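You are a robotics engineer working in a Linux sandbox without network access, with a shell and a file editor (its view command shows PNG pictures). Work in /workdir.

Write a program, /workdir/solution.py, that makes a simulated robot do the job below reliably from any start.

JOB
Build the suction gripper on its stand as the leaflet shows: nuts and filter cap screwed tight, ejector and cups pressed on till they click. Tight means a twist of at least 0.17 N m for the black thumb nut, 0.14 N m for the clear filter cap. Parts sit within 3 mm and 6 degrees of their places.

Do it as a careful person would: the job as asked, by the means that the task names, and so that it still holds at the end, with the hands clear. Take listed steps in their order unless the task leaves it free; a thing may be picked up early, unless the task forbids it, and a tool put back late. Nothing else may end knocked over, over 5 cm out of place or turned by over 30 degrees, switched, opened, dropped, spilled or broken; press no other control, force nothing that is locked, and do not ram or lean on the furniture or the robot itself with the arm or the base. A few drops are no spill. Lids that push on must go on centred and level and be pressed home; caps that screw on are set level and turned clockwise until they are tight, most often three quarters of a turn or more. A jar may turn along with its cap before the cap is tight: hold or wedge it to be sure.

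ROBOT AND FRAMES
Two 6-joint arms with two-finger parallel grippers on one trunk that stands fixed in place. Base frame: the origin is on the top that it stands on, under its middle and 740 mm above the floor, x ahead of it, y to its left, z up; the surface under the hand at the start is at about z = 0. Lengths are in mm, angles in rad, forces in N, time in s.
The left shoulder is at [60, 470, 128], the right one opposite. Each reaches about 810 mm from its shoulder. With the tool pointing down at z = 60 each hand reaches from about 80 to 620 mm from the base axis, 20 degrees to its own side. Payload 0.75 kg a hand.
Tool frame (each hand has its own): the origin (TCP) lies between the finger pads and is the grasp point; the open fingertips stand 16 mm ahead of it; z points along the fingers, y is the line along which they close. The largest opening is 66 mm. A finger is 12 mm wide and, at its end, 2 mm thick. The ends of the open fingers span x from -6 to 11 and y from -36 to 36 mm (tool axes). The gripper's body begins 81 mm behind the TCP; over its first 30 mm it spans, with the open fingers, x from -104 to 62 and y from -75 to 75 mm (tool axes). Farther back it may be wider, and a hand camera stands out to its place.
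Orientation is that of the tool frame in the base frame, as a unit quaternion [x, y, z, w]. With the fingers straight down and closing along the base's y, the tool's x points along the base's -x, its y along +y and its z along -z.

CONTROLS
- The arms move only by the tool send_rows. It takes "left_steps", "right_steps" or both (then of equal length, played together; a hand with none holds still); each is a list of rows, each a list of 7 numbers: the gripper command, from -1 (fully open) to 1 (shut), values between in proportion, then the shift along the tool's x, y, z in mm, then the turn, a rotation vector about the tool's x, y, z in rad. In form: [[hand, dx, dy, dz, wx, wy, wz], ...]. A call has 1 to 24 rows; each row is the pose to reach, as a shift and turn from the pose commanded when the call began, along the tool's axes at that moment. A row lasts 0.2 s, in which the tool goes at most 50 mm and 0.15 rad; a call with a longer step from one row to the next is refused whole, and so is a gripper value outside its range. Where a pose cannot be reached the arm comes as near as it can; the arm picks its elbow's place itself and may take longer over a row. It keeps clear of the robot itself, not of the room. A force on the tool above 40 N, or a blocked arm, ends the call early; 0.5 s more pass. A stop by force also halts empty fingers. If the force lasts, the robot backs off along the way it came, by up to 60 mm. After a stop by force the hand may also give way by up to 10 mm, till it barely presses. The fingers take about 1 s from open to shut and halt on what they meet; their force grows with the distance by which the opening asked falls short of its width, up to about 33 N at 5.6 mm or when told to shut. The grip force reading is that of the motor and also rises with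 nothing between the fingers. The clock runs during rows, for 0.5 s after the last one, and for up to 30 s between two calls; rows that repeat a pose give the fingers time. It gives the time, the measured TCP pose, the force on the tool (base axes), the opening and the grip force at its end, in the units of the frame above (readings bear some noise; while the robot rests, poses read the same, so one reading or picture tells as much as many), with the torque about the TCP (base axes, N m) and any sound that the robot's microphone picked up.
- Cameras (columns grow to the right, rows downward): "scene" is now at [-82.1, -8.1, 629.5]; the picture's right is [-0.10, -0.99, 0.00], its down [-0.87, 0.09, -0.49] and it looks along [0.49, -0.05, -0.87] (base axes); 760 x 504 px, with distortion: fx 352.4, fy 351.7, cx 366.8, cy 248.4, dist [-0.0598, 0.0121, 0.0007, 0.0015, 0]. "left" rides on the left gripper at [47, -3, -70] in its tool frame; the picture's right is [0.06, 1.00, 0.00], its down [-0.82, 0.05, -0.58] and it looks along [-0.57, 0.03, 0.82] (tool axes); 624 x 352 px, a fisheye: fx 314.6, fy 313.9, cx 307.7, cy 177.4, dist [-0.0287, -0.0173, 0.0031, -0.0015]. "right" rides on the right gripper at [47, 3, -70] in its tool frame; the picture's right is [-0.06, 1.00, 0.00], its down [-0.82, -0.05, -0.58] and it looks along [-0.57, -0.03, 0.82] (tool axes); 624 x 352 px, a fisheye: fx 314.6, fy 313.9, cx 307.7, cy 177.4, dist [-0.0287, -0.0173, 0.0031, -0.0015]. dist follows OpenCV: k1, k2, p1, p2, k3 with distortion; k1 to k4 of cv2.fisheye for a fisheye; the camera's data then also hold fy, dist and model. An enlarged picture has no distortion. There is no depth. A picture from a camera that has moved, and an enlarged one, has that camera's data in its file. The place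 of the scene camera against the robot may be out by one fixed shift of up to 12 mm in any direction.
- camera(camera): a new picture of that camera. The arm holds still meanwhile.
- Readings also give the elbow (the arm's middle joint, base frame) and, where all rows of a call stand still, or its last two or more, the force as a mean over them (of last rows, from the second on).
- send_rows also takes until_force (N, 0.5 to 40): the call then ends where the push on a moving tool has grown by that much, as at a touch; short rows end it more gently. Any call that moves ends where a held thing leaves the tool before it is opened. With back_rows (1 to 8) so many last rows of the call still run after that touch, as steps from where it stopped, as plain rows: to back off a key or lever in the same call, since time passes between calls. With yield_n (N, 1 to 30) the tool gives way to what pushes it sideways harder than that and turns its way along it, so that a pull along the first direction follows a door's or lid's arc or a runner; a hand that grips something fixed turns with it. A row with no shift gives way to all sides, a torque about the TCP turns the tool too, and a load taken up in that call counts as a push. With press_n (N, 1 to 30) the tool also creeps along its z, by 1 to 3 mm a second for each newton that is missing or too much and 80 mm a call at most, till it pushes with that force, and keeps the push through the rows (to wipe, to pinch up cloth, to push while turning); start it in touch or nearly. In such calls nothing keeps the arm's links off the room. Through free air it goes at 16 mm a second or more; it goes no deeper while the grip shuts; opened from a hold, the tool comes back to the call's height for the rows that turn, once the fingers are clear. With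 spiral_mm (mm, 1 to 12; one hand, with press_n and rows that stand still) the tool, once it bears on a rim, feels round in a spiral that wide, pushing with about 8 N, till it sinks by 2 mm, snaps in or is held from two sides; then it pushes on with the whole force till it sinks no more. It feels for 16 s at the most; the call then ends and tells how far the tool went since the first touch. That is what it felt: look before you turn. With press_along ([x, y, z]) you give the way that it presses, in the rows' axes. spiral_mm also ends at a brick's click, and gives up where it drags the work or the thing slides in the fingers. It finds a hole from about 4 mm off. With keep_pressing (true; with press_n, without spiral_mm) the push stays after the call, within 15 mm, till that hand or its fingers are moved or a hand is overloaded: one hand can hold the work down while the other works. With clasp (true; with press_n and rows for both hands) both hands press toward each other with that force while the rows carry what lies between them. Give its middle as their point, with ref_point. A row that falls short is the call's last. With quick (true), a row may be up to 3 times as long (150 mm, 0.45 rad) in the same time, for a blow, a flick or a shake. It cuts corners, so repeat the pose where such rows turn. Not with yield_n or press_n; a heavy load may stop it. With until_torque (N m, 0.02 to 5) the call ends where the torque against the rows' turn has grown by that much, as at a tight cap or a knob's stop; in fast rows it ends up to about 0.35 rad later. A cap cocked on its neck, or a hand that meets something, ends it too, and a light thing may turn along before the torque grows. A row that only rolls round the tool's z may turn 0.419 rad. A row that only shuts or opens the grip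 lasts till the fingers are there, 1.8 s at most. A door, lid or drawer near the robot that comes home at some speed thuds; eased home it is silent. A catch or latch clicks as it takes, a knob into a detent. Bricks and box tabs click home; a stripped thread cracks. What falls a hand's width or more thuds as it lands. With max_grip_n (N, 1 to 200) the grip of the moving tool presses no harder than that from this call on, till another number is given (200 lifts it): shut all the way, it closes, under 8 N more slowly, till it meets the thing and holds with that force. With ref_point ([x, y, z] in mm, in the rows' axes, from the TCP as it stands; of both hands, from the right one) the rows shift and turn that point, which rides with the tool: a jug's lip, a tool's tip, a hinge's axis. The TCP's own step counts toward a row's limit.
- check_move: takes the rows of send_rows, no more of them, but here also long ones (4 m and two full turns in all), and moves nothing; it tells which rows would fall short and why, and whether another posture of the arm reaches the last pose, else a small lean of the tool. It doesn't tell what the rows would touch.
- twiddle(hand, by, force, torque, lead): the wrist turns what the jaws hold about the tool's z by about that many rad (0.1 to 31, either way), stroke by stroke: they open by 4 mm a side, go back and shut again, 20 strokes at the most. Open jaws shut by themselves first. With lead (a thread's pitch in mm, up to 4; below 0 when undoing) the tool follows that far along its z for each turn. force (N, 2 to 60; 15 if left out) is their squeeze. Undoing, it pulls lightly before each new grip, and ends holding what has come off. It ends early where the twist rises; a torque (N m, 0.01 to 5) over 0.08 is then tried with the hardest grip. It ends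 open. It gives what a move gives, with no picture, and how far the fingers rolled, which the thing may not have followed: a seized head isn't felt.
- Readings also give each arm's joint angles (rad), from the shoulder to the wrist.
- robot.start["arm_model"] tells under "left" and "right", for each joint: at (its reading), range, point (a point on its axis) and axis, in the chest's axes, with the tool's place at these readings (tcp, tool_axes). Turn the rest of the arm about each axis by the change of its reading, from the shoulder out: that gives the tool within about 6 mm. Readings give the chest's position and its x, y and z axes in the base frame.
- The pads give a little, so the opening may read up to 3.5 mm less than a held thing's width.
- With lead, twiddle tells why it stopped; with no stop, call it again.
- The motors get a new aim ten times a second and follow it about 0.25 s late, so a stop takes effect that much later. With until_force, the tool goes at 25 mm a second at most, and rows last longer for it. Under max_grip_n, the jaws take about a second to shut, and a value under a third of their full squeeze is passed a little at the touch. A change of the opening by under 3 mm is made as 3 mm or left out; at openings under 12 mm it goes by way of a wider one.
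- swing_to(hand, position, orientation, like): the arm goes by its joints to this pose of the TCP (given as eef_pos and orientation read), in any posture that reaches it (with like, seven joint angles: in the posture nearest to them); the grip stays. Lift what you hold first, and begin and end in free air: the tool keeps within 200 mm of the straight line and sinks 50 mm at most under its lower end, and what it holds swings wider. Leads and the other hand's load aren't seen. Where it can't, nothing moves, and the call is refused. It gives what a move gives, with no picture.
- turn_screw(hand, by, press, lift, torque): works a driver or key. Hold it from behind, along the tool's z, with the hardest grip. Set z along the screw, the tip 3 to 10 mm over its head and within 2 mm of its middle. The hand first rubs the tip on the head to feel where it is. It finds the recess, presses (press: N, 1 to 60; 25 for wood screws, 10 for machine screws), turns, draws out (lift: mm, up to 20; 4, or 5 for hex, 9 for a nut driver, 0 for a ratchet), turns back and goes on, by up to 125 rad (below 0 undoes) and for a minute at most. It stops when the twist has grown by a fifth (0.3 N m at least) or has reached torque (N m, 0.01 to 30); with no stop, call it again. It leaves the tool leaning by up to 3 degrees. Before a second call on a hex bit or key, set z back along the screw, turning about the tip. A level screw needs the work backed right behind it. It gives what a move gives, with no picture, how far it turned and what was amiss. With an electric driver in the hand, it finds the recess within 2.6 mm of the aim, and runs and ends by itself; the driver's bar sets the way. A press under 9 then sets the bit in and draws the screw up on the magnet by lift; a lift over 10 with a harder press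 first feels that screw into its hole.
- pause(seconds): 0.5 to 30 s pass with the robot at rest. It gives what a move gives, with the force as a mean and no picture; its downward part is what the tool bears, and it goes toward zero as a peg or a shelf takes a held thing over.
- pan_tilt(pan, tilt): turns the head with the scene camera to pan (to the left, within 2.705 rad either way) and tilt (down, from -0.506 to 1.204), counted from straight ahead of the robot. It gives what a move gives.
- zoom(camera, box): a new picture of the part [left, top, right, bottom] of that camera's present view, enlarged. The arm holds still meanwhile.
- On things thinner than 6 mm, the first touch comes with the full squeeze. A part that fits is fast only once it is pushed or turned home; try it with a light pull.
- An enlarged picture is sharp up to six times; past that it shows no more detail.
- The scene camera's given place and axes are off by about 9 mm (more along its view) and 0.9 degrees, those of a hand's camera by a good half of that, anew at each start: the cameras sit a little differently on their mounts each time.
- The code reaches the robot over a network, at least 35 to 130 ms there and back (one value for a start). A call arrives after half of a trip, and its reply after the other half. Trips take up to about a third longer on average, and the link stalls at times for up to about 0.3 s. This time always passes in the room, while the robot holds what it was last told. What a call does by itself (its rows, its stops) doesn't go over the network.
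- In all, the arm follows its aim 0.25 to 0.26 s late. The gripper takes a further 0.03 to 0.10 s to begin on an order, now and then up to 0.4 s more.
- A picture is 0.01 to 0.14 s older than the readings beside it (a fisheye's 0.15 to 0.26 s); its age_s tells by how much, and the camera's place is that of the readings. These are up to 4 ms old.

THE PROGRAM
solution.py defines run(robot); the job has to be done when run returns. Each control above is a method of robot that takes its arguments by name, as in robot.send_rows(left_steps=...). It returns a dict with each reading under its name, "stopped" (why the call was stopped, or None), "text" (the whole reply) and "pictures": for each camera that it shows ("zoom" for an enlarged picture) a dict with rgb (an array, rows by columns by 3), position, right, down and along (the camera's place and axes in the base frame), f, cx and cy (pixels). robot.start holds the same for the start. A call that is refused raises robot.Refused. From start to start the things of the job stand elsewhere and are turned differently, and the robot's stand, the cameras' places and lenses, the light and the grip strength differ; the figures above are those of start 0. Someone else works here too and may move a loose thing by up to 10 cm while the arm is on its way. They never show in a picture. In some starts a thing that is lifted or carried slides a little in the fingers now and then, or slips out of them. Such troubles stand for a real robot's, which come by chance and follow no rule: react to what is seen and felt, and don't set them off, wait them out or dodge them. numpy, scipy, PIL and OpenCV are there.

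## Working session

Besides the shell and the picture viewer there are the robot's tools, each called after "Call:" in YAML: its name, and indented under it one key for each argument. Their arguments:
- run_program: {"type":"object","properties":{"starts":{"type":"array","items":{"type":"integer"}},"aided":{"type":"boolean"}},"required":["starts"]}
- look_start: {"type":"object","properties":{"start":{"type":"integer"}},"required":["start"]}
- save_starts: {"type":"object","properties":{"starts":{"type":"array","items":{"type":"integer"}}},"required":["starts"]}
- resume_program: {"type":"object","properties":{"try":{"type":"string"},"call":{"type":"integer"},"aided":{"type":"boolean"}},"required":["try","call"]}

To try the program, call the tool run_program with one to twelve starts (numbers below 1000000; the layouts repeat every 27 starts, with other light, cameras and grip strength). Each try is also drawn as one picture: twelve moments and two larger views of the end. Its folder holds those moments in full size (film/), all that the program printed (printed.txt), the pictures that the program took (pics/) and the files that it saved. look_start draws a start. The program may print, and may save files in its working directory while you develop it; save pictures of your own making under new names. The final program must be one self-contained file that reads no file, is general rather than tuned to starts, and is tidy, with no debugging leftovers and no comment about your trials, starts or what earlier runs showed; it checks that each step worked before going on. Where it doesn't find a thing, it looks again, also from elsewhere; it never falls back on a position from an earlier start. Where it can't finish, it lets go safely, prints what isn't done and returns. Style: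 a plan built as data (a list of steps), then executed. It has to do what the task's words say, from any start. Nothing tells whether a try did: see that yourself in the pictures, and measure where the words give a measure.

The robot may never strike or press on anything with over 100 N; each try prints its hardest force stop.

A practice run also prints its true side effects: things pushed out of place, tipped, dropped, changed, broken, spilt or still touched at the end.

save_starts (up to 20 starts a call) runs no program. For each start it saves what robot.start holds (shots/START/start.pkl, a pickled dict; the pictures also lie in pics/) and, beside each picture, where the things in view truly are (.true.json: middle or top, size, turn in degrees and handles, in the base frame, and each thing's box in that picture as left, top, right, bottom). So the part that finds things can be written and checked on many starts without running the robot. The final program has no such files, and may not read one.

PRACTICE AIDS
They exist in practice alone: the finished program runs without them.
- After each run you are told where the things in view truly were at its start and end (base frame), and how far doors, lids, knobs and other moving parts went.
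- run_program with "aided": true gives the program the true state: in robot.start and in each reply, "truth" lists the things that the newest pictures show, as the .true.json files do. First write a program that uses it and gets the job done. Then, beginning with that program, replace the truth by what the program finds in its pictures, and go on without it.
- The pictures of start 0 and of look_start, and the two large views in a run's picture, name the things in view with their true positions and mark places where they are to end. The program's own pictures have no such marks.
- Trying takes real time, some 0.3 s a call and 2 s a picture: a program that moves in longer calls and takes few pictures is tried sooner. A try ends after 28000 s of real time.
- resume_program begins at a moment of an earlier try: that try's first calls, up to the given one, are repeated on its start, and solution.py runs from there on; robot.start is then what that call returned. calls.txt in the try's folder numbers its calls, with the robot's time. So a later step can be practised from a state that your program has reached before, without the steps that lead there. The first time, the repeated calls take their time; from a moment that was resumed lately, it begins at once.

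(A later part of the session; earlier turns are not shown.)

Call:
run_program:
  starts: [128,131,133,122,123,129,124,125,126,127,130,132]
  aided: true

```text
start 128: the program ran to its end; ended at 1542 s after 856 calls; force stops 0; side effects: none; picture: runs/050_start128/film.png
truly, at the start (base frame, mm): blue manifold middle [203.0, 290.0, 23.0], turned 52.0 degrees; keeper plate middle [355.0, 353.0, 16.0], turned -83.0 degrees; white filter middle [470.0, -122.0, 11.0], turned -30.0 degrees; brass plunger middle [187.0, -75.0, 28.0], turned -18.0 degrees; brass plunger middle [208.0, -26.0, 28.0], turned -136.0 degrees; brass plunger middle [586.0, -246.0, 28.0], turned 162.0 degrees; brass plunger middle [264.0, -398.0, 28.0], turned -96.0 degrees; black thumb nut middle [376.0, 69.0, 8.0], turned 48.0 degrees; black thumb nut middle [224.0, -138.0, 8.0], turned 88.0 degrees; clear filter cap middle [337.0, -123.0, 16.0], turned -131.0 degrees; vacuum ejector middle [501.0, -178.0, 9.0], turned -36.0 degrees; red suction cup middle [288.0, -406.0, 10.0], turned 8.0 degrees; red suction cup middle [206.0, -425.0, 10.0], turned -91.0 degrees; red suction cup middle [165.0, -289.0, 10.0], turned 129.0 degrees; red suction cup middle [314.0, -246.0, 10.0], turned 34.0 degrees; plunger holder middle [255.0, -250.0, 9.0], turned -93.0 degrees
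truly, at the end (base frame, mm): blue manifold middle [295.0, 29.0, 51.0], turned -90.0 degrees; keeper plate middle [295.0, 72.0, 55.0], turned 90.0 degrees; white filter middle [295.0, -71.0, 67.0], turned -147.0 degrees; brass plunger middle [311.0, 47.0, 64.0], turned 175.0 degrees; brass plunger middle [311.0, 97.0, 64.0], turned -168.0 degrees; brass plunger middle [279.0, 97.0, 64.0], turned 104.0 degrees; brass plunger middle [279.0, 47.0, 64.0], turned 91.0 degrees; black thumb nut middle [295.0, 133.0, 66.0], turned 134.0 degrees; black thumb nut middle [295.0, 11.0, 66.0], turned -105.0 degrees; clear filter cap middle [295.0, -72.0, 66.0], turned -85.0 degrees; vacuum ejector middle [294.0, -30.0, 69.0], turned -90.0 degrees; red suction cup middle [311.0, 97.0, 95.0], turned 0.0 degrees; red suction cup middle [279.0, 48.0, 95.0], turned 170.0 degrees; red suction cup middle [279.0, 97.0, 95.0], turned -163.0 degrees; red suction cup middle [311.0, 47.0, 95.0], turned -107.0 degrees; keeper rest middle [354.0, 353.0, 6.0], turned -83.0 degrees
press on cup 1: the cup slipped out of the fingers
The suction gripper is built.

start 131: the program ran to its end; ended at 1498 s after 838 calls; force stops 0; side effects: none; picture: runs/050_start131/film.png
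truly, at the start (base frame, mm): blue manifold middle [186.0, 167.0, 23.0], turned -24.0 degrees; keeper plate middle [359.0, 228.0, 16.0], turned -90.0 degrees; white filter middle [162.0, -301.0, 11.0], turned -105.0 degrees; brass plunger middle [77.0, -212.0, 28.0], turned 142.0 degrees; brass plunger middle [206.0, -153.0, 28.0], turned -150.0 degrees; brass plunger middle [586.0, -269.0, 28.0], turned 80.0 degrees; brass plunger middle [368.0, -519.0, 28.0], turned -60.0 degrees; black thumb nut middle [478.0, -318.0, 8.0], turned 112.0 degrees; black thumb nut middle [211.0, -52.0, 8.0], turned -147.0 degrees; clear filter cap middle [472.0, -479.0, 18.0], turned 149.0 degrees; vacuum ejector middle [277.0, -245.0, 9.0], turned -16.0 degrees; red suction cup middle [355.0, -160.0, 10.0], turned 48.0 degrees; red suction cup middle [331.0, -105.0, 22.0], turned -89.0 degrees; red suction cup middle [321.0, -482.0, 10.0], turned 11.0 degrees; red suction cup middle [234.0, -497.0, 14.0], turned -55.0 degrees; plunger holder middle [238.0, -380.0, 9.0], turned -90.0 degrees
truly, at the end (base frame, mm): blue manifold middle [295.0, -71.0, 51.0], turned -90.0 degrees; keeper plate middle [295.0, -29.0, 55.0], turned -90.0 degrees; white filter middle [295.0, -173.0, 67.0], turned -59.0 degrees; brass plunger middle [279.0, -53.0, 64.0], turned 37.0 degrees; brass plunger middle [311.0, -4.0, 64.0], turned 14.0 degrees; brass plunger middle [279.0, -3.0, 64.0], turned -162.0 degrees; brass plunger middle [311.0, -54.0, 64.0], turned -180.0 degrees; black thumb nut middle [295.0, -89.0, 66.0], turned 108.0 degrees; black thumb nut middle [295.0, 33.0, 67.0], turned 124.0 degrees; clear filter cap middle [295.0, -172.0, 66.0], turned -27.0 degrees; vacuum ejector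 middle [294.0, -130.0, 69.0], turned -90.0 degrees; red suction cup middle [279.0, -4.0, 95.0], turned 158.0 degrees; red suction cup middle [311.0, -4.0, 95.0], turned 43.0 degrees; red suction cup middle [279.0, -54.0, 95.0], turned 170.0 degrees; red suction cup middle [311.0, -54.0, 96.0], turned -6.0 degrees; fittings holder middle [380.0, -360.0, 7.0], turned -90.0 degrees
The suction gripper is built.

start 133: the program ran to its end; ended at 1430 s after 773 calls; force stops 0; side effects: none; picture: runs/050_start133/film.png
truly, at the start (base frame, mm): blue manifold middle [119.0, 257.0, 23.0], turned -39.0 degrees; keeper plate middle [355.0, 170.0, 16.0], turned -86.0 degrees; white filter middle [349.0, -463.0, 11.0], turned 4.0 degrees; brass plunger middle [119.0, 24.0, 28.0], turned -10.0 degrees; brass plunger middle [355.0, -17.0, 28.0], turned -135.0 degrees; brass plunger middle [27.0, -331.0, 28.0], turned 27.0 degrees; brass plunger middle [70.0, -303.0, 28.0], turned 72.0 degrees; black thumb nut middle [406.0, -461.0, 8.0], turned -147.0 degrees; black thumb nut middle [292.0, -208.0, 8.0], turned -149.0 degrees; clear filter cap middle [292.0, -146.0, 24.0], turned -96.0 degrees; vacuum ejector middle [504.0, -259.0, 9.0], turned -47.0 degrees; red suction cup middle [417.0, -400.0, 10.0], turned 119.0 degrees; red suction cup middle [333.0, -341.0, 22.0], turned 121.0 degrees; red suction cup middle [263.0, -147.0, 17.0], turned -71.0 degrees; red suction cup middle [269.0, -437.0, 10.0], turned 40.0 degrees; leaflet middle [529.0, 43.0, 133.0], turned -95.0 degrees
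truly, at the end (base frame, mm): blue manifold middle [245.0, -21.0, 51.0], turned -90.0 degrees; keeper plate middle [245.0, 22.0, 55.0], turned 90.0 degrees; white filter middle [245.0, -122.0, 67.0], turned 21.0 degrees; brass plunger middle [262.0, 47.0, 64.0], turned 7.0 degrees; brass plunger middle [261.0, -3.0, 64.0], turned 180.0 degrees; brass plunger middle [229.0, -3.0, 64.0], turned 56.0 degrees; brass plunger middle [229.0, 47.0, 64.0], turned 164.0 degrees; black thumb nut middle [246.0, 83.0, 66.0], turned -133.0 degrees; black thumb nut middle [245.0, -39.0, 66.0], turned -50.0 degrees; clear filter cap middle [245.0, -122.0, 66.0], turned 0.0 degrees; vacuum ejector middle [245.0, -80.0, 69.0], turned -90.0 degrees; red suction cup middle [262.0, 47.0, 95.0], turned -29.0 degrees; red suction cup middle [229.0, 47.0, 95.0], turned 150.0 degrees; red suction cup middle [229.0, -3.0, 95.0], turned -170.0 degrees; red suction cup middle [261.0, -3.0, 95.0], turned -49.0 degrees; fittings holder middle [343.0, -243.0, 7.0], turned -101.0 degrees
clear the stand: the fingers didn't close on the cup as they should
The suction gripper is built.

start 122: the program ran to its end; ended at 1278 s after 699 calls; force stops 0; side effects: none; picture: runs/050_start122/film.png
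truly, at the start (base frame, mm): blue manifold middle [233.0, 284.0, 23.0], turned -96.0 degrees; keeper plate middle [365.0, 235.0, 16.0], turned -118.0 degrees; white filter middle [402.0, -82.0, 11.0], turned -145.0 degrees; brass plunger middle [295.0, -136.0, 28.0], turned 4.0 degrees; brass plunger middle [75.0, -207.0, 28.0], turned -98.0 degrees; brass plunger middle [109.0, -316.0, 28.0], turned -90.0 degrees; brass plunger middle [258.0, -146.0, 28.0], turned 164.0 degrees; black thumb nut middle [434.0, -191.0, 8.0], turned 95.0 degrees; black thumb nut middle [177.0, 12.0, 8.0], turned -115.0 degrees; clear filter cap middle [157.0, -110.0, 18.0], turned 120.0 degrees; vacuum ejector middle [515.0, -279.0, 9.0], turned -124.0 degrees; red suction cup middle [231.0, 60.0, 14.0], turned -134.0 degrees; red suction cup middle [444.0, -437.0, 10.0], turned -35.0 degrees; red suction cup middle [324.0, -258.0, 10.0], turned -53.0 degrees; red suction cup middle [186.0, -190.0, 10.0], turned 94.0 degrees; plunger holder middle [260.0, -260.0, 9.0], turned -90.0 degrees
truly, at the end (base frame, mm): blue manifold middle [295.0, 29.0, 51.0], turned -90.0 degrees; keeper plate middle [295.0, 71.0, 55.0], turned 90.0 degrees; white filter middle [295.0, -72.0, 67.0], turned 113.0 degrees; brass plunger middle [312.0, 96.0, 64.0], turned -128.0 degrees; brass plunger middle [280.0, 96.0, 64.0], turned 112.0 degrees; brass plunger middle [280.0, 46.0, 64.0], turned -14.0 degrees; brass plunger middle [311.0, 46.0, 64.0], turned 165.0 degrees; black thumb nut middle [295.0, 11.0, 67.0], turned 153.0 degrees; black thumb nut middle [296.0, 133.0, 66.0], turned -58.0 degrees; clear filter cap middle [295.0, -72.0, 66.0], turned 140.0 degrees; vacuum ejector middle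 [294.0, -30.0, 69.0], turned -90.0 degrees; red suction cup middle [279.0, 96.0, 96.0], turned 138.0 degrees; red suction cup middle [312.0, 96.0, 95.0], turned -57.0 degrees; red suction cup middle [311.0, 46.0, 96.0], turned -34.0 degrees; red suction cup middle [279.0, 46.0, 95.0], turned -164.0 degrees; fittings holder middle [380.0, -260.0, 7.0], turned -90.0 degrees
The suction gripper is built.

start 123: the program ran to its end; ended at 1494 s after 844 calls; force stops 0; side effects: none; picture: runs/050_start123/film.png
truly, at the start (base frame, mm): blue manifold middle [145.0, 197.0, 23.0], turned -92.0 degrees; keeper plate middle [363.0, 168.0, 16.0], turned -51.0 degrees; white filter middle [498.0, -405.0, 11.0], turned -22.0 degrees; brass plunger middle [240.0, -555.0, 28.0], turned 129.0 degrees; brass plunger middle [150.0, -17.0, 28.0], turned 4.0 degrees; brass plunger middle [487.0, -481.0, 28.0], turned 47.0 degrees; brass plunger middle [611.0, -387.0, 28.0], turned -3.0 degrees; black thumb nut middle [394.0, -160.0, 8.0], turned 83.0 degrees; black thumb nut middle [323.0, -66.0, 20.0], turned 128.0 degrees; clear filter cap middle [140.0, -335.0, 18.0], turned -28.0 degrees; vacuum ejector middle [438.0, -294.0, 9.0], turned -15.0 degrees; red suction cup middle [300.0, -421.0, 10.0], turned -22.0 degrees; red suction cup middle [392.0, -103.0, 10.0], turned -68.0 degrees; red suction cup middle [191.0, -125.0, 10.0], turned 148.0 degrees; red suction cup middle [437.0, -402.0, 10.0], turned 30.0 degrees; keeper rest middle [363.0, 168.0, 6.0], turned -51.0 degrees
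truly, at the end (base frame, mm): blue manifold middle [295.0, -71.0, 51.0], turned -90.0 degrees; keeper plate middle [295.0, -29.0, 55.0], turned 90.0 degrees; white filter middle [296.0, -172.0, 67.0], turned 93.0 degrees; brass plunger middle [279.0, -53.0, 64.0], turned -20.0 degrees; brass plunger middle [311.0, -3.0, 64.0], turned -51.0 degrees; brass plunger middle [311.0, -53.0, 64.0], turned -57.0 degrees; brass plunger middle [279.0, -3.0, 64.0], turned 57.0 degrees; black thumb nut middle [295.0, -89.0, 66.0], turned -76.0 degrees; black thumb nut middle [295.0, 33.0, 66.0], turned -78.0 degrees; clear filter cap middle [295.0, -172.0, 66.0], turned 81.0 degrees; vacuum ejector middle [295.0, -130.0, 68.0], turned -91.0 degrees; red suction cup middle [311.0, -53.0, 95.0], turned -29.0 degrees; red suction cup middle [279.0, -53.0, 96.0], turned -169.0 degrees; red suction cup middle [311.0, -3.0, 96.0], turned 20.0 degrees; red suction cup middle [279.0, -3.0, 96.0], turned 156.0 degrees; fittings holder middle [376.0, -365.0, 7.0], turned -90.0 degrees
put on the filter: the filter isn't where it was
The suction gripper is built.

start 129: the program ran to its end; ended at 1511 s after 861 calls; force stops 0; side effects: none; picture: runs/050_start129/film.png
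truly, at the start (base frame, mm): blue manifold middle [246.0, 321.0, 23.0], turned -114.0 degrees; keeper plate middle [391.0, 268.0, 16.0], turned -114.0 degrees; white filter middle [180.0, -187.0, 11.0], turned -136.0 degrees; brass plunger middle [116.0, -28.0, 28.0], turned -41.0 degrees; brass plunger middle [464.0, -166.0, 28.0], turned 69.0 degrees; brass plunger middle [187.0, -327.0, 28.0], turned 93.0 degrees; brass plunger middle [58.0, -325.0, 28.0], turned -73.0 degrees; black thumb nut middle [419.0, -60.0, 8.0], turned 157.0 degrees; black thumb nut middle [319.0, -96.0, 8.0], turned 75.0 degrees; clear filter cap middle [233.0, -110.0, 18.0], turned -43.0 degrees; vacuum ejector middle [600.0, -292.0, 9.0], turned 37.0 degrees; red suction cup middle [413.0, -442.0, 10.0], turned 87.0 degrees; red suction cup middle [202.0, 38.0, 10.0], turned 110.0 degrees; red suction cup middle [378.0, -411.0, 10.0], turned -43.0 degrees; red suction cup middle [418.0, -366.0, 10.0], turned -21.0 degrees; keeper rest middle [391.0, 268.0, 6.0], turned -114.0 degrees
truly, at the end (base frame, mm): blue manifold middle [295.0, 29.0, 51.0], turned -90.0 degrees; keeper plate middle [295.0, 71.0, 55.0], turned 90.0 degrees; white filter middle [295.0, -72.0, 67.0], turned 88.0 degrees; brass plunger middle [312.0, 97.0, 64.0], turned 62.0 degrees; brass plunger middle [312.0, 47.0, 64.0], turned -26.0 degrees; brass plunger middle [280.0, 97.0, 64.0], turned -161.0 degrees; brass plunger middle [279.0, 47.0, 64.0], turned 71.0 degrees; black thumb nut middle [295.0, 11.0, 66.0], turned -164.0 degrees; black thumb nut middle [295.0, 133.0, 66.0], turned 57.0 degrees; clear filter cap middle [295.0, -72.0, 66.0], turned 81.0 degrees; vacuum ejector middle [295.0,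 -30.0, 68.0], turned -90.0 degrees; red suction cup middle [279.0, 47.0, 95.0], turned -160.0 degrees; red suction cup middle [311.0, 97.0, 96.0], turned -4.0 degrees; red suction cup middle [279.0, 97.0, 95.0], turned 55.0 degrees; red suction cup middle [312.0, 47.0, 95.0], turned 73.0 degrees; fittings holder middle [376.0, -262.0, 7.0], turned -93.0 degrees
press on cup 4: the cup slipped out of the fingers
press on cup 4: the cup slipped out of the fingers
The suction gripper is built.

start 124: the program ran to its end; ended at 1496 s after 863 calls; force stops 0; side effects: none; picture: runs/050_start124/film.png
truly, at the start (base frame, mm): blue manifold middle [215.0, 275.0, 23.0], turned 112.0 degrees; keeper plate middle [364.0, 264.0, 16.0], turned -101.0 degrees; white filter middle [269.0, -522.0, 11.0], turned -6.0 degrees; brass plunger middle [394.0, -66.0, 28.0], turned 106.0 degrees; brass plunger middle [245.0, -180.0, 28.0], turned 19.0 degrees; brass plunger middle [317.0, -237.0, 28.0], turned -174.0 degrees; brass plunger middle [159.0, -145.0, 28.0], turned -6.0 degrees; black thumb nut middle [387.0, -445.0, 22.0], turned -113.0 degrees; black thumb nut middle [299.0, -78.0, 20.0], turned 51.0 degrees; clear filter cap middle [231.0, -130.0, 18.0], turned 117.0 degrees; vacuum ejector middle [397.0, -200.0, 9.0], turned 95.0 degrees; red suction cup middle [193.0, -335.0, 10.0], turned 111.0 degrees; red suction cup middle [189.0, -391.0, 10.0], turned -168.0 degrees; red suction cup middle [155.0, -102.0, 10.0], turned 42.0 degrees; red suction cup middle [201.0, -264.0, 10.0], turned 39.0 degrees; leaflet middle [547.0, 65.0, 133.0], turned -91.0 degrees
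truly, at the end (base frame, mm): blue manifold middle [294.0, -71.0, 51.0], turned -90.0 degrees; keeper plate middle [294.0, -28.0, 55.0], turned -90.0 degrees; white filter middle [295.0, -172.0, 67.0], turned 178.0 degrees; brass plunger middle [310.0, -3.0, 64.0], turned -29.0 degrees; brass plunger middle [279.0, -53.0, 64.0], turned -177.0 degrees; brass plunger middle [310.0, -53.0, 64.0], turned 66.0 degrees; brass plunger middle [279.0, -3.0, 64.0], turned 69.0 degrees; black thumb nut middle [294.0, -89.0, 66.0], turned 62.0 degrees; black thumb nut middle [294.0, 33.0, 66.0], turned -75.0 degrees; clear filter cap middle [295.0, -172.0, 66.0], turned -122.0 degrees; vacuum ejector middle [294.0, -130.0, 68.0], turned -90.0 degrees; red suction cup middle [199.0, -409.0, 10.0], turned -8.0 degrees; red suction cup middle [310.0, -3.0, 95.0], turned -19.0 degrees; red suction cup middle [279.0, -3.0, 95.0], turned 155.0 degrees; red suction cup middle [278.0, -53.0, 96.0], turned 172.0 degrees; fittings holder middle [368.0, -390.0, 7.0], turned -97.0 degrees
press on cup 4: the cup isn't where it was
press on cup 4: there is no way to get hold of the cup
press on cup 4: there is no way to get hold of the cup
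press on cup 4: there is no way to get hold of the cup
press on cup 4: there is no way to get hold of the cup
press on cup 4: there is no way to get hold of the cup
press on cup 4: there is no way to get hold of the cup
press on cup 4: there is no way to get hold of the cup
Not done: press on cup 4; take the hands clear

start 125: the program ran to its end; ended at 1361 s after 793 calls; force stops 0; side effects: none; picture: runs/050_start125/film.png
truly, at the start (base frame, mm): blue manifold middle [101.0, 235.0, 23.0], turned -42.0 degrees; keeper plate middle [326.0, 276.0, 16.0], turned -119.0 degrees; white filter middle [81.0, -268.0, 11.0], turned 17.0 degrees; brass plunger middle [399.0, 7.0, 28.0], turned -117.0 degrees; brass plunger middle [184.0, -220.0, 28.0], turned 25.0 degrees; brass plunger middle [461.0, -433.0, 28.0], turned 143.0 degrees; brass plunger middle [476.0, -250.0, 28.0], turned 155.0 degrees; black thumb nut middle [421.0, 51.0, 8.0], turned 80.0 degrees; black thumb nut middle [291.0, -414.0, 8.0], turned 14.0 degrees; clear filter cap middle [237.0, -425.0, 18.0], turned 80.0 degrees; vacuum ejector middle [145.0, -152.0, 9.0], turned 37.0 degrees; red suction cup middle [140.0, 80.0, 10.0], turned 168.0 degrees; red suction cup middle [441.0, -359.0, 10.0], turned 141.0 degrees; red suction cup middle [355.0, -53.0, 14.0], turned -1.0 degrees; red suction cup middle [429.0, -303.0, 10.0], turned 35.0 degrees; leaflet middle [559.0, 3.0, 133.0], turned -92.0 degrees
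truly, at the end (base frame, mm): blue manifold middle [295.0, 29.0, 51.0], turned -90.0 degrees; keeper plate middle [295.0, 71.0, 55.0], turned 90.0 degrees; white filter middle [295.0, -72.0, 67.0], turned 88.0 degrees; brass plunger middle [311.0, 96.0, 64.0], turned -73.0 degrees; brass plunger middle [311.0, 46.0, 64.0], turned 129.0 degrees; brass plunger middle [279.0, 96.0, 64.0], turned 128.0 degrees; brass plunger middle [279.0, 46.0, 64.0], turned 79.0 degrees; black thumb nut middle [295.0, 133.0, 66.0], turned 125.0 degrees; black thumb nut middle [295.0, 11.0, 67.0], turned -106.0 degrees; clear filter cap middle [295.0, -72.0, 66.0], turned -138.0 degrees; vacuum ejector middle [294.0, -30.0, 68.0], turned -90.0 degrees; red suction cup middle [278.0, 46.0, 96.0], turned -167.0 degrees; red suction cup middle [311.0, 96.0, 95.0], turned -10.0 degrees; red suction cup middle [279.0, 96.0, 96.0], turned 29.0 degrees; red suction cup middle [311.0, 46.0, 95.0], turned 162.0 degrees; fittings holder middle [373.0, -253.0, 7.0], turned -96.0 degrees
The suction gripper is built.

start 126: the program ran to its end; ended at 1633 s after 919 calls; force stops 0; side effects: none; picture: runs/050_start126/film.png
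truly, at the start (base frame, mm): blue manifold middle [145.0, 203.0, 23.0], turned 117.0 degrees; keeper plate middle [347.0, 321.0, 16.0], turned -116.0 degrees; white filter middle [199.0, -58.0, 11.0], turned -124.0 degrees; brass plunger middle [133.0, -314.0, 28.0], turned -93.0 degrees; brass plunger middle [115.0, 27.0, 28.0], turned 64.0 degrees; brass plunger middle [321.0, -279.0, 28.0], turned -98.0 degrees; brass plunger middle [37.0, -313.0, 28.0], turned -59.0 degrees; black thumb nut middle [338.0, -145.0, 8.0], turned 15.0 degrees; black thumb nut middle [139.0, -224.0, 8.0], turned 134.0 degrees; clear filter cap middle [302.0, -126.0, 16.0], turned -154.0 degrees; vacuum ejector middle [306.0, -456.0, 9.0], turned -110.0 degrees; red suction cup middle [421.0, -13.0, 10.0], turned -43.0 degrees; red suction cup middle [470.0, -390.0, 10.0], turned 71.0 degrees; red suction cup middle [475.0, -214.0, 10.0], turned -169.0 degrees; red suction cup middle [138.0, -75.0, 10.0], turned 15.0 degrees; keeper rest middle [347.0, 321.0, 6.0], turned -116.0 degrees
truly, at the end (base frame, mm): blue manifold middle [295.0, 29.0, 51.0], turned -90.0 degrees; keeper plate middle [295.0, 73.0, 55.0], turned 90.0 degrees; white filter middle [295.0, -73.0, 67.0], turned -169.0 degrees; brass plunger middle [311.0, 47.0, 64.0], turned -6.0 degrees; brass plunger middle [279.0, 47.0, 64.0], turned -159.0 degrees; brass plunger middle [311.0, 97.0, 64.0], turned 56.0 degrees; brass plunger middle [280.0, 97.0, 64.0], turned 33.0 degrees; black thumb nut middle [295.0, 11.0, 67.0], turned -94.0 degrees; black thumb nut middle [296.0, 133.0, 66.0], turned -149.0 degrees; clear filter cap middle [294.0, -72.0, 66.0], turned -54.0 degrees; vacuum ejector middle [294.0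, -30.0, 69.0], turned -90.0 degrees; red suction cup middle [311.0, 97.0, 95.0], turned 26.0 degrees; red suction cup middle [280.0, 97.0, 95.0], turned -162.0 degrees; red suction cup middle [311.0, 47.0, 95.0], turned -37.0 degrees; red suction cup middle [279.0, 47.0, 95.0], turned -175.0 degrees; keeper rest middle [346.0, 321.0, 6.0], turned -116.0 degrees
put in plunger 1: the plunger slipped out of the fingers
lay on the keeper plate: the keeper slipped out of the fingers
The suction gripper is built.

start 127: the program ran to its end; ended at 1289 s after 751 calls; force stops 0; side effects: none; picture: runs/050_start127/film.png
truly, at the start (base frame, mm): blue manifold middle [83.0, 219.0, 23.0], turned -74.0 degrees; keeper plate middle [252.0, 303.0, 16.0], turned -98.0 degrees; white filter middle [349.0, -456.0, 11.0], turned 174.0 degrees; brass plunger middle [123.0, -323.0, 28.0], turned 63.0 degrees; brass plunger middle [103.0, -171.0, 28.0], turned -173.0 degrees; brass plunger middle [228.0, 32.0, 28.0], turned -86.0 degrees; brass plunger middle [70.0, -235.0, 28.0], turned -78.0 degrees; black thumb nut middle [168.0, -76.0, 8.0], turned -16.0 degrees; black thumb nut middle [378.0, -100.0, 8.0], turned -56.0 degrees; clear filter cap middle [402.0, -18.0, 18.0], turned 144.0 degrees; vacuum ejector middle [483.0, -272.0, 9.0], turned 169.0 degrees; red suction cup middle [342.0, -438.0, 10.0], turned -49.0 degrees; red suction cup middle [216.0, -193.0, 10.0], turned -172.0 degrees; red suction cup middle [373.0, 34.0, 10.0], turned -135.0 degrees; red suction cup middle [262.0, -407.0, 10.0], turned 134.0 degrees; plunger holder middle [271.0, -278.0, 9.0], turned -91.0 degrees
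truly, at the end (base frame, mm): blue manifold middle [295.0, 28.0, 51.0], turned -90.0 degrees; keeper plate middle [295.0, 72.0, 55.0], turned -90.0 degrees; white filter middle [295.0, -72.0, 67.0], turned 98.0 degrees; brass plunger middle [279.0, 47.0, 64.0], turned -108.0 degrees; brass plunger middle [311.0, 47.0, 64.0], turned -174.0 degrees; brass plunger middle [311.0, 96.0, 64.0], turned 122.0 degrees; brass plunger middle [279.0, 97.0, 64.0], turned 118.0 degrees; black thumb nut middle [295.0, 132.0, 66.0], turned -135.0 degrees; black thumb nut middle [295.0, 10.0, 67.0], turned -14.0 degrees; clear filter cap middle [295.0, -73.0, 66.0], turned 7.0 degrees; vacuum ejector middle [294.0, -30.0, 68.0], turned -90.0 degrees; red suction cup middle [279.0, 97.0, 95.0], turned 4.0 degrees; red suction cup middle [311.0, 47.0, 95.0], turned 4.0 degrees; red suction cup middle [311.0, 96.0, 95.0], turned 31.0 degrees; red suction cup middle [279.0, 47.0, 96.0], turned -160.0 degrees; fittings holder middle [374.0, -277.0, 7.0], turned -88.0 degrees
set on the filter cap: the cap isn't where it was
The suction gripper is built.

start 130: the program ran to its end; ended at 1373 s after 748 calls; force stops 0; side effects: none; picture: runs/050_start130/film.png
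truly, at the start (base frame, mm): blue manifold middle [101.0, 200.0, 23.0], turned -78.0 degrees; keeper plate middle [301.0, 269.0, 16.0], turned -66.0 degrees; white filter middle [372.0, 78.0, 11.0], turned -138.0 degrees; brass plunger middle [121.0, 6.0, 28.0], turned 134.0 degrees; brass plunger middle [270.0, -404.0, 28.0], turned 74.0 degrees; brass plunger middle [475.0, -446.0, 28.0], turned -127.0 degrees; brass plunger middle [166.0, -73.0, 28.0], turned 28.0 degrees; black thumb nut middle [311.0, -5.0, 20.0], turned 54.0 degrees; black thumb nut middle [382.0, 25.0, 8.0], turned -117.0 degrees; clear filter cap middle [183.0, -387.0, 18.0], turned 49.0 degrees; vacuum ejector middle [480.0, -318.0, 9.0], turned 10.0 degrees; red suction cup middle [167.0, 34.0, 10.0], turned 51.0 degrees; red suction cup middle [196.0, -228.0, 10.0], turned -96.0 degrees; red suction cup middle [315.0, -127.0, 10.0], turned 54.0 degrees; red suction cup middle [378.0, -78.0, 10.0], turned 171.0 degrees; leaflet middle [577.0, -1.0, 133.0], turned -92.0 degrees
truly, at the end (base frame, mm): blue manifold middle [295.0, 29.0, 51.0], turned -90.0 degrees; keeper plate middle [295.0, 71.0, 55.0], turned -90.0 degrees; white filter middle [295.0, -73.0, 67.0], turned 15.0 degrees; brass plunger middle [311.0, 46.0, 64.0], turned 166.0 degrees; brass plunger middle [279.0, 47.0, 64.0], turned -104.0 degrees; brass plunger middle [279.0, 96.0, 64.0], turned 128.0 degrees; brass plunger middle [311.0, 96.0, 64.0], turned 175.0 degrees; black thumb nut middle [295.0, 11.0, 66.0], turned -132.0 degrees; black thumb nut middle [295.0, 133.0, 67.0], turned -42.0 degrees; clear filter cap middle [295.0, -72.0, 66.0], turned -171.0 degrees; vacuum ejector middle [294.0, -30.0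, 69.0], turned -90.0 degrees; red suction cup middle [279.0, 96.0, 95.0], turned 160.0 degrees; red suction cup middle [312.0, 46.0, 96.0], turned -20.0 degrees; red suction cup middle [279.0, 46.0, 96.0], turned -176.0 degrees; red suction cup middle [311.0, 96.0, 95.0], turned -36.0 degrees; fittings holder middle [380.0, -260.0, 7.0], turned -90.0 degrees
The suction gripper is built.

start 132: the program did not end by itself; ended at 9 s after 12 calls; force stops 0; side effects: none; picture: runs/050_start132/film.png
truly, at the start (base frame, mm): blue manifold middle [158.0, 181.0, 23.0], turned -116.0 degrees; keeper plate middle [452.0, 323.0, 16.0], turned -93.0 degrees; white filter middle [440.0, -253.0, 11.0], turned 13.0 degrees; brass plunger middle [298.0, -205.0, 28.0], turned 165.0 degrees; brass plunger middle [311.0, -165.0, 28.0], turned 57.0 degrees; brass plunger middle [400.0, -44.0, 28.0], turned -40.0 degrees; brass plunger middle [480.0, -339.0, 28.0], turned 146.0 degrees; black thumb nut middle [163.0, -243.0, 8.0], turned 178.0 degrees; black thumb nut middle [279.0, 25.0, 20.0], turned -82.0 degrees; clear filter cap middle [341.0, -447.0, 18.0], turned 81.0 degrees; vacuum ejector middle [273.0, -353.0, 9.0], turned 107.0 degrees; red suction cup middle [380.0, -160.0, 24.0], turned 66.0 degrees; red suction cup middle [290.0, -291.0, 10.0], turned 96.0 degrees; red suction cup middle [167.0, 22.0, 10.0], turned -30.0 degrees; red suction cup middle [333.0, -273.0, 10.0], turned -175.0 degrees; plunger holder middle [188.0, -154.0, 9.0], turned -63.0 degrees
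truly, at the end (base frame, mm): blue manifold middle [158.0, 181.0, 23.0], turned -116.0 degrees; keeper plate middle [452.0, 323.0, 16.0], turned -93.0 degrees; white filter middle [440.0, -253.0, 11.0], turned 13.0 degrees; brass plunger middle [298.0, -205.0, 28.0], turned 165.0 degrees; brass plunger middle [311.0, -165.0, 28.0], turned 57.0 degrees; brass plunger middle [400.0, -44.0, 28.0], turned -40.0 degrees; brass plunger middle [480.0, -339.0, 28.0], turned 146.0 degrees; black thumb nut middle [163.0, -243.0, 8.0], turned 178.0 degrees; black thumb nut middle [279.0, 25.0, 20.0], turned -82.0 degrees; clear filter cap middle [341.0, -447.0, 18.0], turned 81.0 degrees; vacuum ejector middle [273.0, -353.0, 9.0], turned 107.0 degrees; red suction cup middle [380.0, -160.0, 24.0], turned 66.0 degrees; red suction cup middle [290.0, -291.0, 10.0], turned 96.0 degrees; red suction cup middle [167.0, 22.0, 10.0], turned -30.0 degrees; red suction cup middle [333.0, -273.0, 10.0], turned -175.0 degrees; keeper rest middle [452.0, 323.0, 6.0], turned -93.0 degrees
```

```bash
cd /workdir; ls runs/050_start132; cat runs/050_start132/printed.txt | tail; cat runs/050_start132/log.txt | cut -c1-600; cat runs/050_start132/calls.txt | tail -5; ls -la --time-style=full-iso runs/050_start132 runs/050_start130 | head -40
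```

```text
calls.txt
film
film.png
log.txt
pics
printed.txt
rec.pkl
solution.py
states.pkl
[0 0s c1] STEP 0 map the bench
[1 5s c1]   move left cost 1.14 [380. 430. 250.] [-1.7  3.9 -0.  -1.3 -0.1  0.2]
[2 7s c1]   move right cost 0.48 [ 380. -400.  250.] [ 0.4  2.1  3.9  0.5 -0.6  0.2]
8 8.9 s zoom
9 8.9 s zoom
10 9.0 s zoom
11 9.0 s zoom
12 9.1 s zoom
runs/050_start130:
total 19652
drwxr-xr-x   5 agent agent    4096 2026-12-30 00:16:18.953605480 +0000 .
drwxr-xr-x 122 agent agent    4096 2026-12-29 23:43:28.393511275 +0000 ..
-rw-r--r--   1 agent agent   15420 1970-01-01 00:00:00.000000000 +0000 calls.txt
drwxr-xr-x   2 agent agent    4096 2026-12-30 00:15:15.725602457 +0000 dbg
drwxr-xr-x   2 agent agent    4096 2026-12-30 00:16:18.817605473 +0000 film
-rw-r--r--   1 agent agent 1292593 1970-01-01 00:00:00.000000000 +0000 film.png
-rw-r--r--   1 agent agent   59560 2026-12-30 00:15:55.417604355 +0000 log.txt
-rw-r--r--   1 agent agent 9227353 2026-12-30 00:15:15.341602439 +0000 looks.pkl
drwxr-xr-x   2 agent agent   20480 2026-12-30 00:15:15.320327113 +0000 pics
-rw-r--r--   1 agent agent      30 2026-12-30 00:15:55.417604355 +0000 printed.txt
-rw-r--r--   1 agent agent 5516530 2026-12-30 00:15:55.417604355 +0000 rec.pkl
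-rw-r--r--   1 agent agent  119671 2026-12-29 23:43:23.838823228 +0000 solution.py
-rw-r--r--   1 agent agent 3489386 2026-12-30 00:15:51.021604145 +0000 states.pkl
-rw-r--r--   1 agent agent  331778 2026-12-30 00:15:15.728838462 +0000 views.pkl

runs/050_start132:
total 5928
drwxr-xr-x   4 agent agent    4096 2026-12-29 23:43:48.817512251 +0000 .
drwxr-xr-x 122 agent agent    4096 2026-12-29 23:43:28.393511275 +0000 ..
-rw-r--r--   1 agent agent     173 1970-01-01 00:00:00.000000000 +0000 calls.txt
drwxr-xr-x   2 agent agent    4096 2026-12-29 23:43:48.625512242 +0000 film
-rw-r--r--   1 agent agent  926537 1970-01-01 00:00:00.000000000 +0000 film.png
-rw-r--r--   1 agent agent     197 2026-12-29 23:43:31.129511406 +0000 log.txt
drwxr-xr-x   2 agent agent    4096 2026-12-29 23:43:36.691997851 +0000 pics
-rw-r--r--   1 agent agent       0 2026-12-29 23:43:25.884676616 +0000 printed.txt
-rw-r--r--   1 agent agent 2512677 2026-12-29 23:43:36.741511674 +0000 rec.pkl
-rw-r--r--   1 agent agent  119671 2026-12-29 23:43:25.384199861 +0000 solution.py
-rw-r--r--   1 agent agent 2474054 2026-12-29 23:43:26.781511198 +0000 states.pkl
```

```bash
cd /workdir && grep -n "STEP 19" runs/050_start124/log.txt | head -2; awk '/STEP 19/{f=1} f' runs/050_start124/log.txt | grep -v "   settle" | cut -c1-420 | head -30
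```

```text
851:[784 1420s c123] STEP 19 press on cup 4
860:[800 1447s c127] STEP 19 press on cup 4
[784 1420s c123] STEP 19 press on cup 4
[784 1420s c125]  plan right cup 10.44 [ 192. -334.   10.] [160. -70.  10.] w 27 tilts [2, 2]
[785 1428s c125]   move left cost 1.17 [380. 430. 250.] [-2.9  2.8 -4.5  0.   0.3  0.2]
[787 1436s c126]   move right cost 2.31 [ 189. -335.   76.] [-0.8  1.4  1.   0.6 -0.1  0.2]
[788 1436s c126]   localise 0.96 w [ 0.7 -0.5 -0.6  0.1  0.   0.1]
[788 1436s c126]   refind cup [0.02, 0.03] [0. 0. 0. 0. 0. 0.] TRUE+7.5,-74.6,-0.5/t88~87
[788 1436s c126] TROUBLE the cup isn't where it was 
[791 1447s c126]   move right cost 2.31 [ 380. -400.  250.] [-2.   1.3 -0.8  0.5  0.1  0. ]
[800 1447s c127] survey [('leaflet', 0.95, [547.0, 65.0, 132.0]), ('wide tray', 0.99, [259.0, -359.0, 9.0]), ('long tray', 0.98, [367.0, -389.0, 7.0]), ('cup', 0.7, [198.0, -409.0, 11.0])]
[800 1447s c127] STEP 19 press on cup 4
[800 1447s c132]  plan left cup inf [ 198. -409.   10.] final w 21 tilts [92, 180]
[800 1447s c132] TROUBLE there is no way to get hold of the cup 
[809 1447s c133] survey [('leaflet', 0.95, [547.0, 65.0, 132.0]), ('wide tray', 0.99, [259.0, -359.0, 9.0]), ('long tray', 0.98, [367.0, -389.0, 7.0]), ('cup', 0.7, [198.0, -409.0, 11.0])]
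[809 1447s c133] STEP 19 press on cup 4
[809 1447s c137]  plan left cup inf [ 198. -409.   10.] final w 21 tilts [92, 180]
[809 1447s c137] TROUBLE there is no way to get hold of the cup 
[818 1447s c138] survey [('leaflet', 0.95, [547.0, 65.0, 132.0]), ('wide tray', 0.99, [259.0, -359.0, 9.0]), ('long tray', 0.98, [367.0, -389.0, 7.0]), ('cup', 0.7, [198.0, -409.0, 11.0])]
[818 1447s c138] STEP 19 press on cup 4
[818 1447s c143]  plan left cup inf [ 198. -409.   10.] final w 21 tilts [92, 180]
[818 1447s c143] TROUBLE there is no way to get hold of the cup 
[827 1447s c143] survey [('leaflet', 0.95, [547.0, 65.0, 132.0]), ('wide tray', 0.99, [259.0, -359.0, 9.0]), ('long tray', 0.98, [367.0, -389.0, 7.0]), ('cup', 0.7, [198.0, -409.0, 11.0])]
[827 1447s c144] STEP 19 press on cup 4
[827 1447s c148]  plan left cup inf [ 198. -409.   10.] final w 21 tilts [92, 180]
[827 1447s c148] TROUBLE there is no way to get hold of the cup 
[836 1447s c149] survey [('leaflet', 0.95, [547.0, 65.0, 132.0]), ('wide tray', 0.99, [259.0, -359.0, 9.0]), ('long tray', 0.98, [367.0, -389.0, 7.0]), ('cup', 0.7, [198.0, -409.0, 11.0])]
[836 1447s c149] STEP 19 press on cup 4
[836 1447s c154]  plan left cup inf [ 198. -409.   10.] final w 21 tilts [92, 180]
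[836 1447s c154] TROUBLE there is no way to get hold of the cup 
[845 1447s c155] survey [('leaflet', 0.95, [547.0, 65.0, 132.0]), ('wide tray', 0.99, [259.0, -359.0, 9.0]), ('long tray', 0.98, [367.0, -389.0, 7.0]), ('cup', 0.7, [198.0, -409.0, 11.0])]
[845 1447s c155] STEP 19 press on cup 4
```

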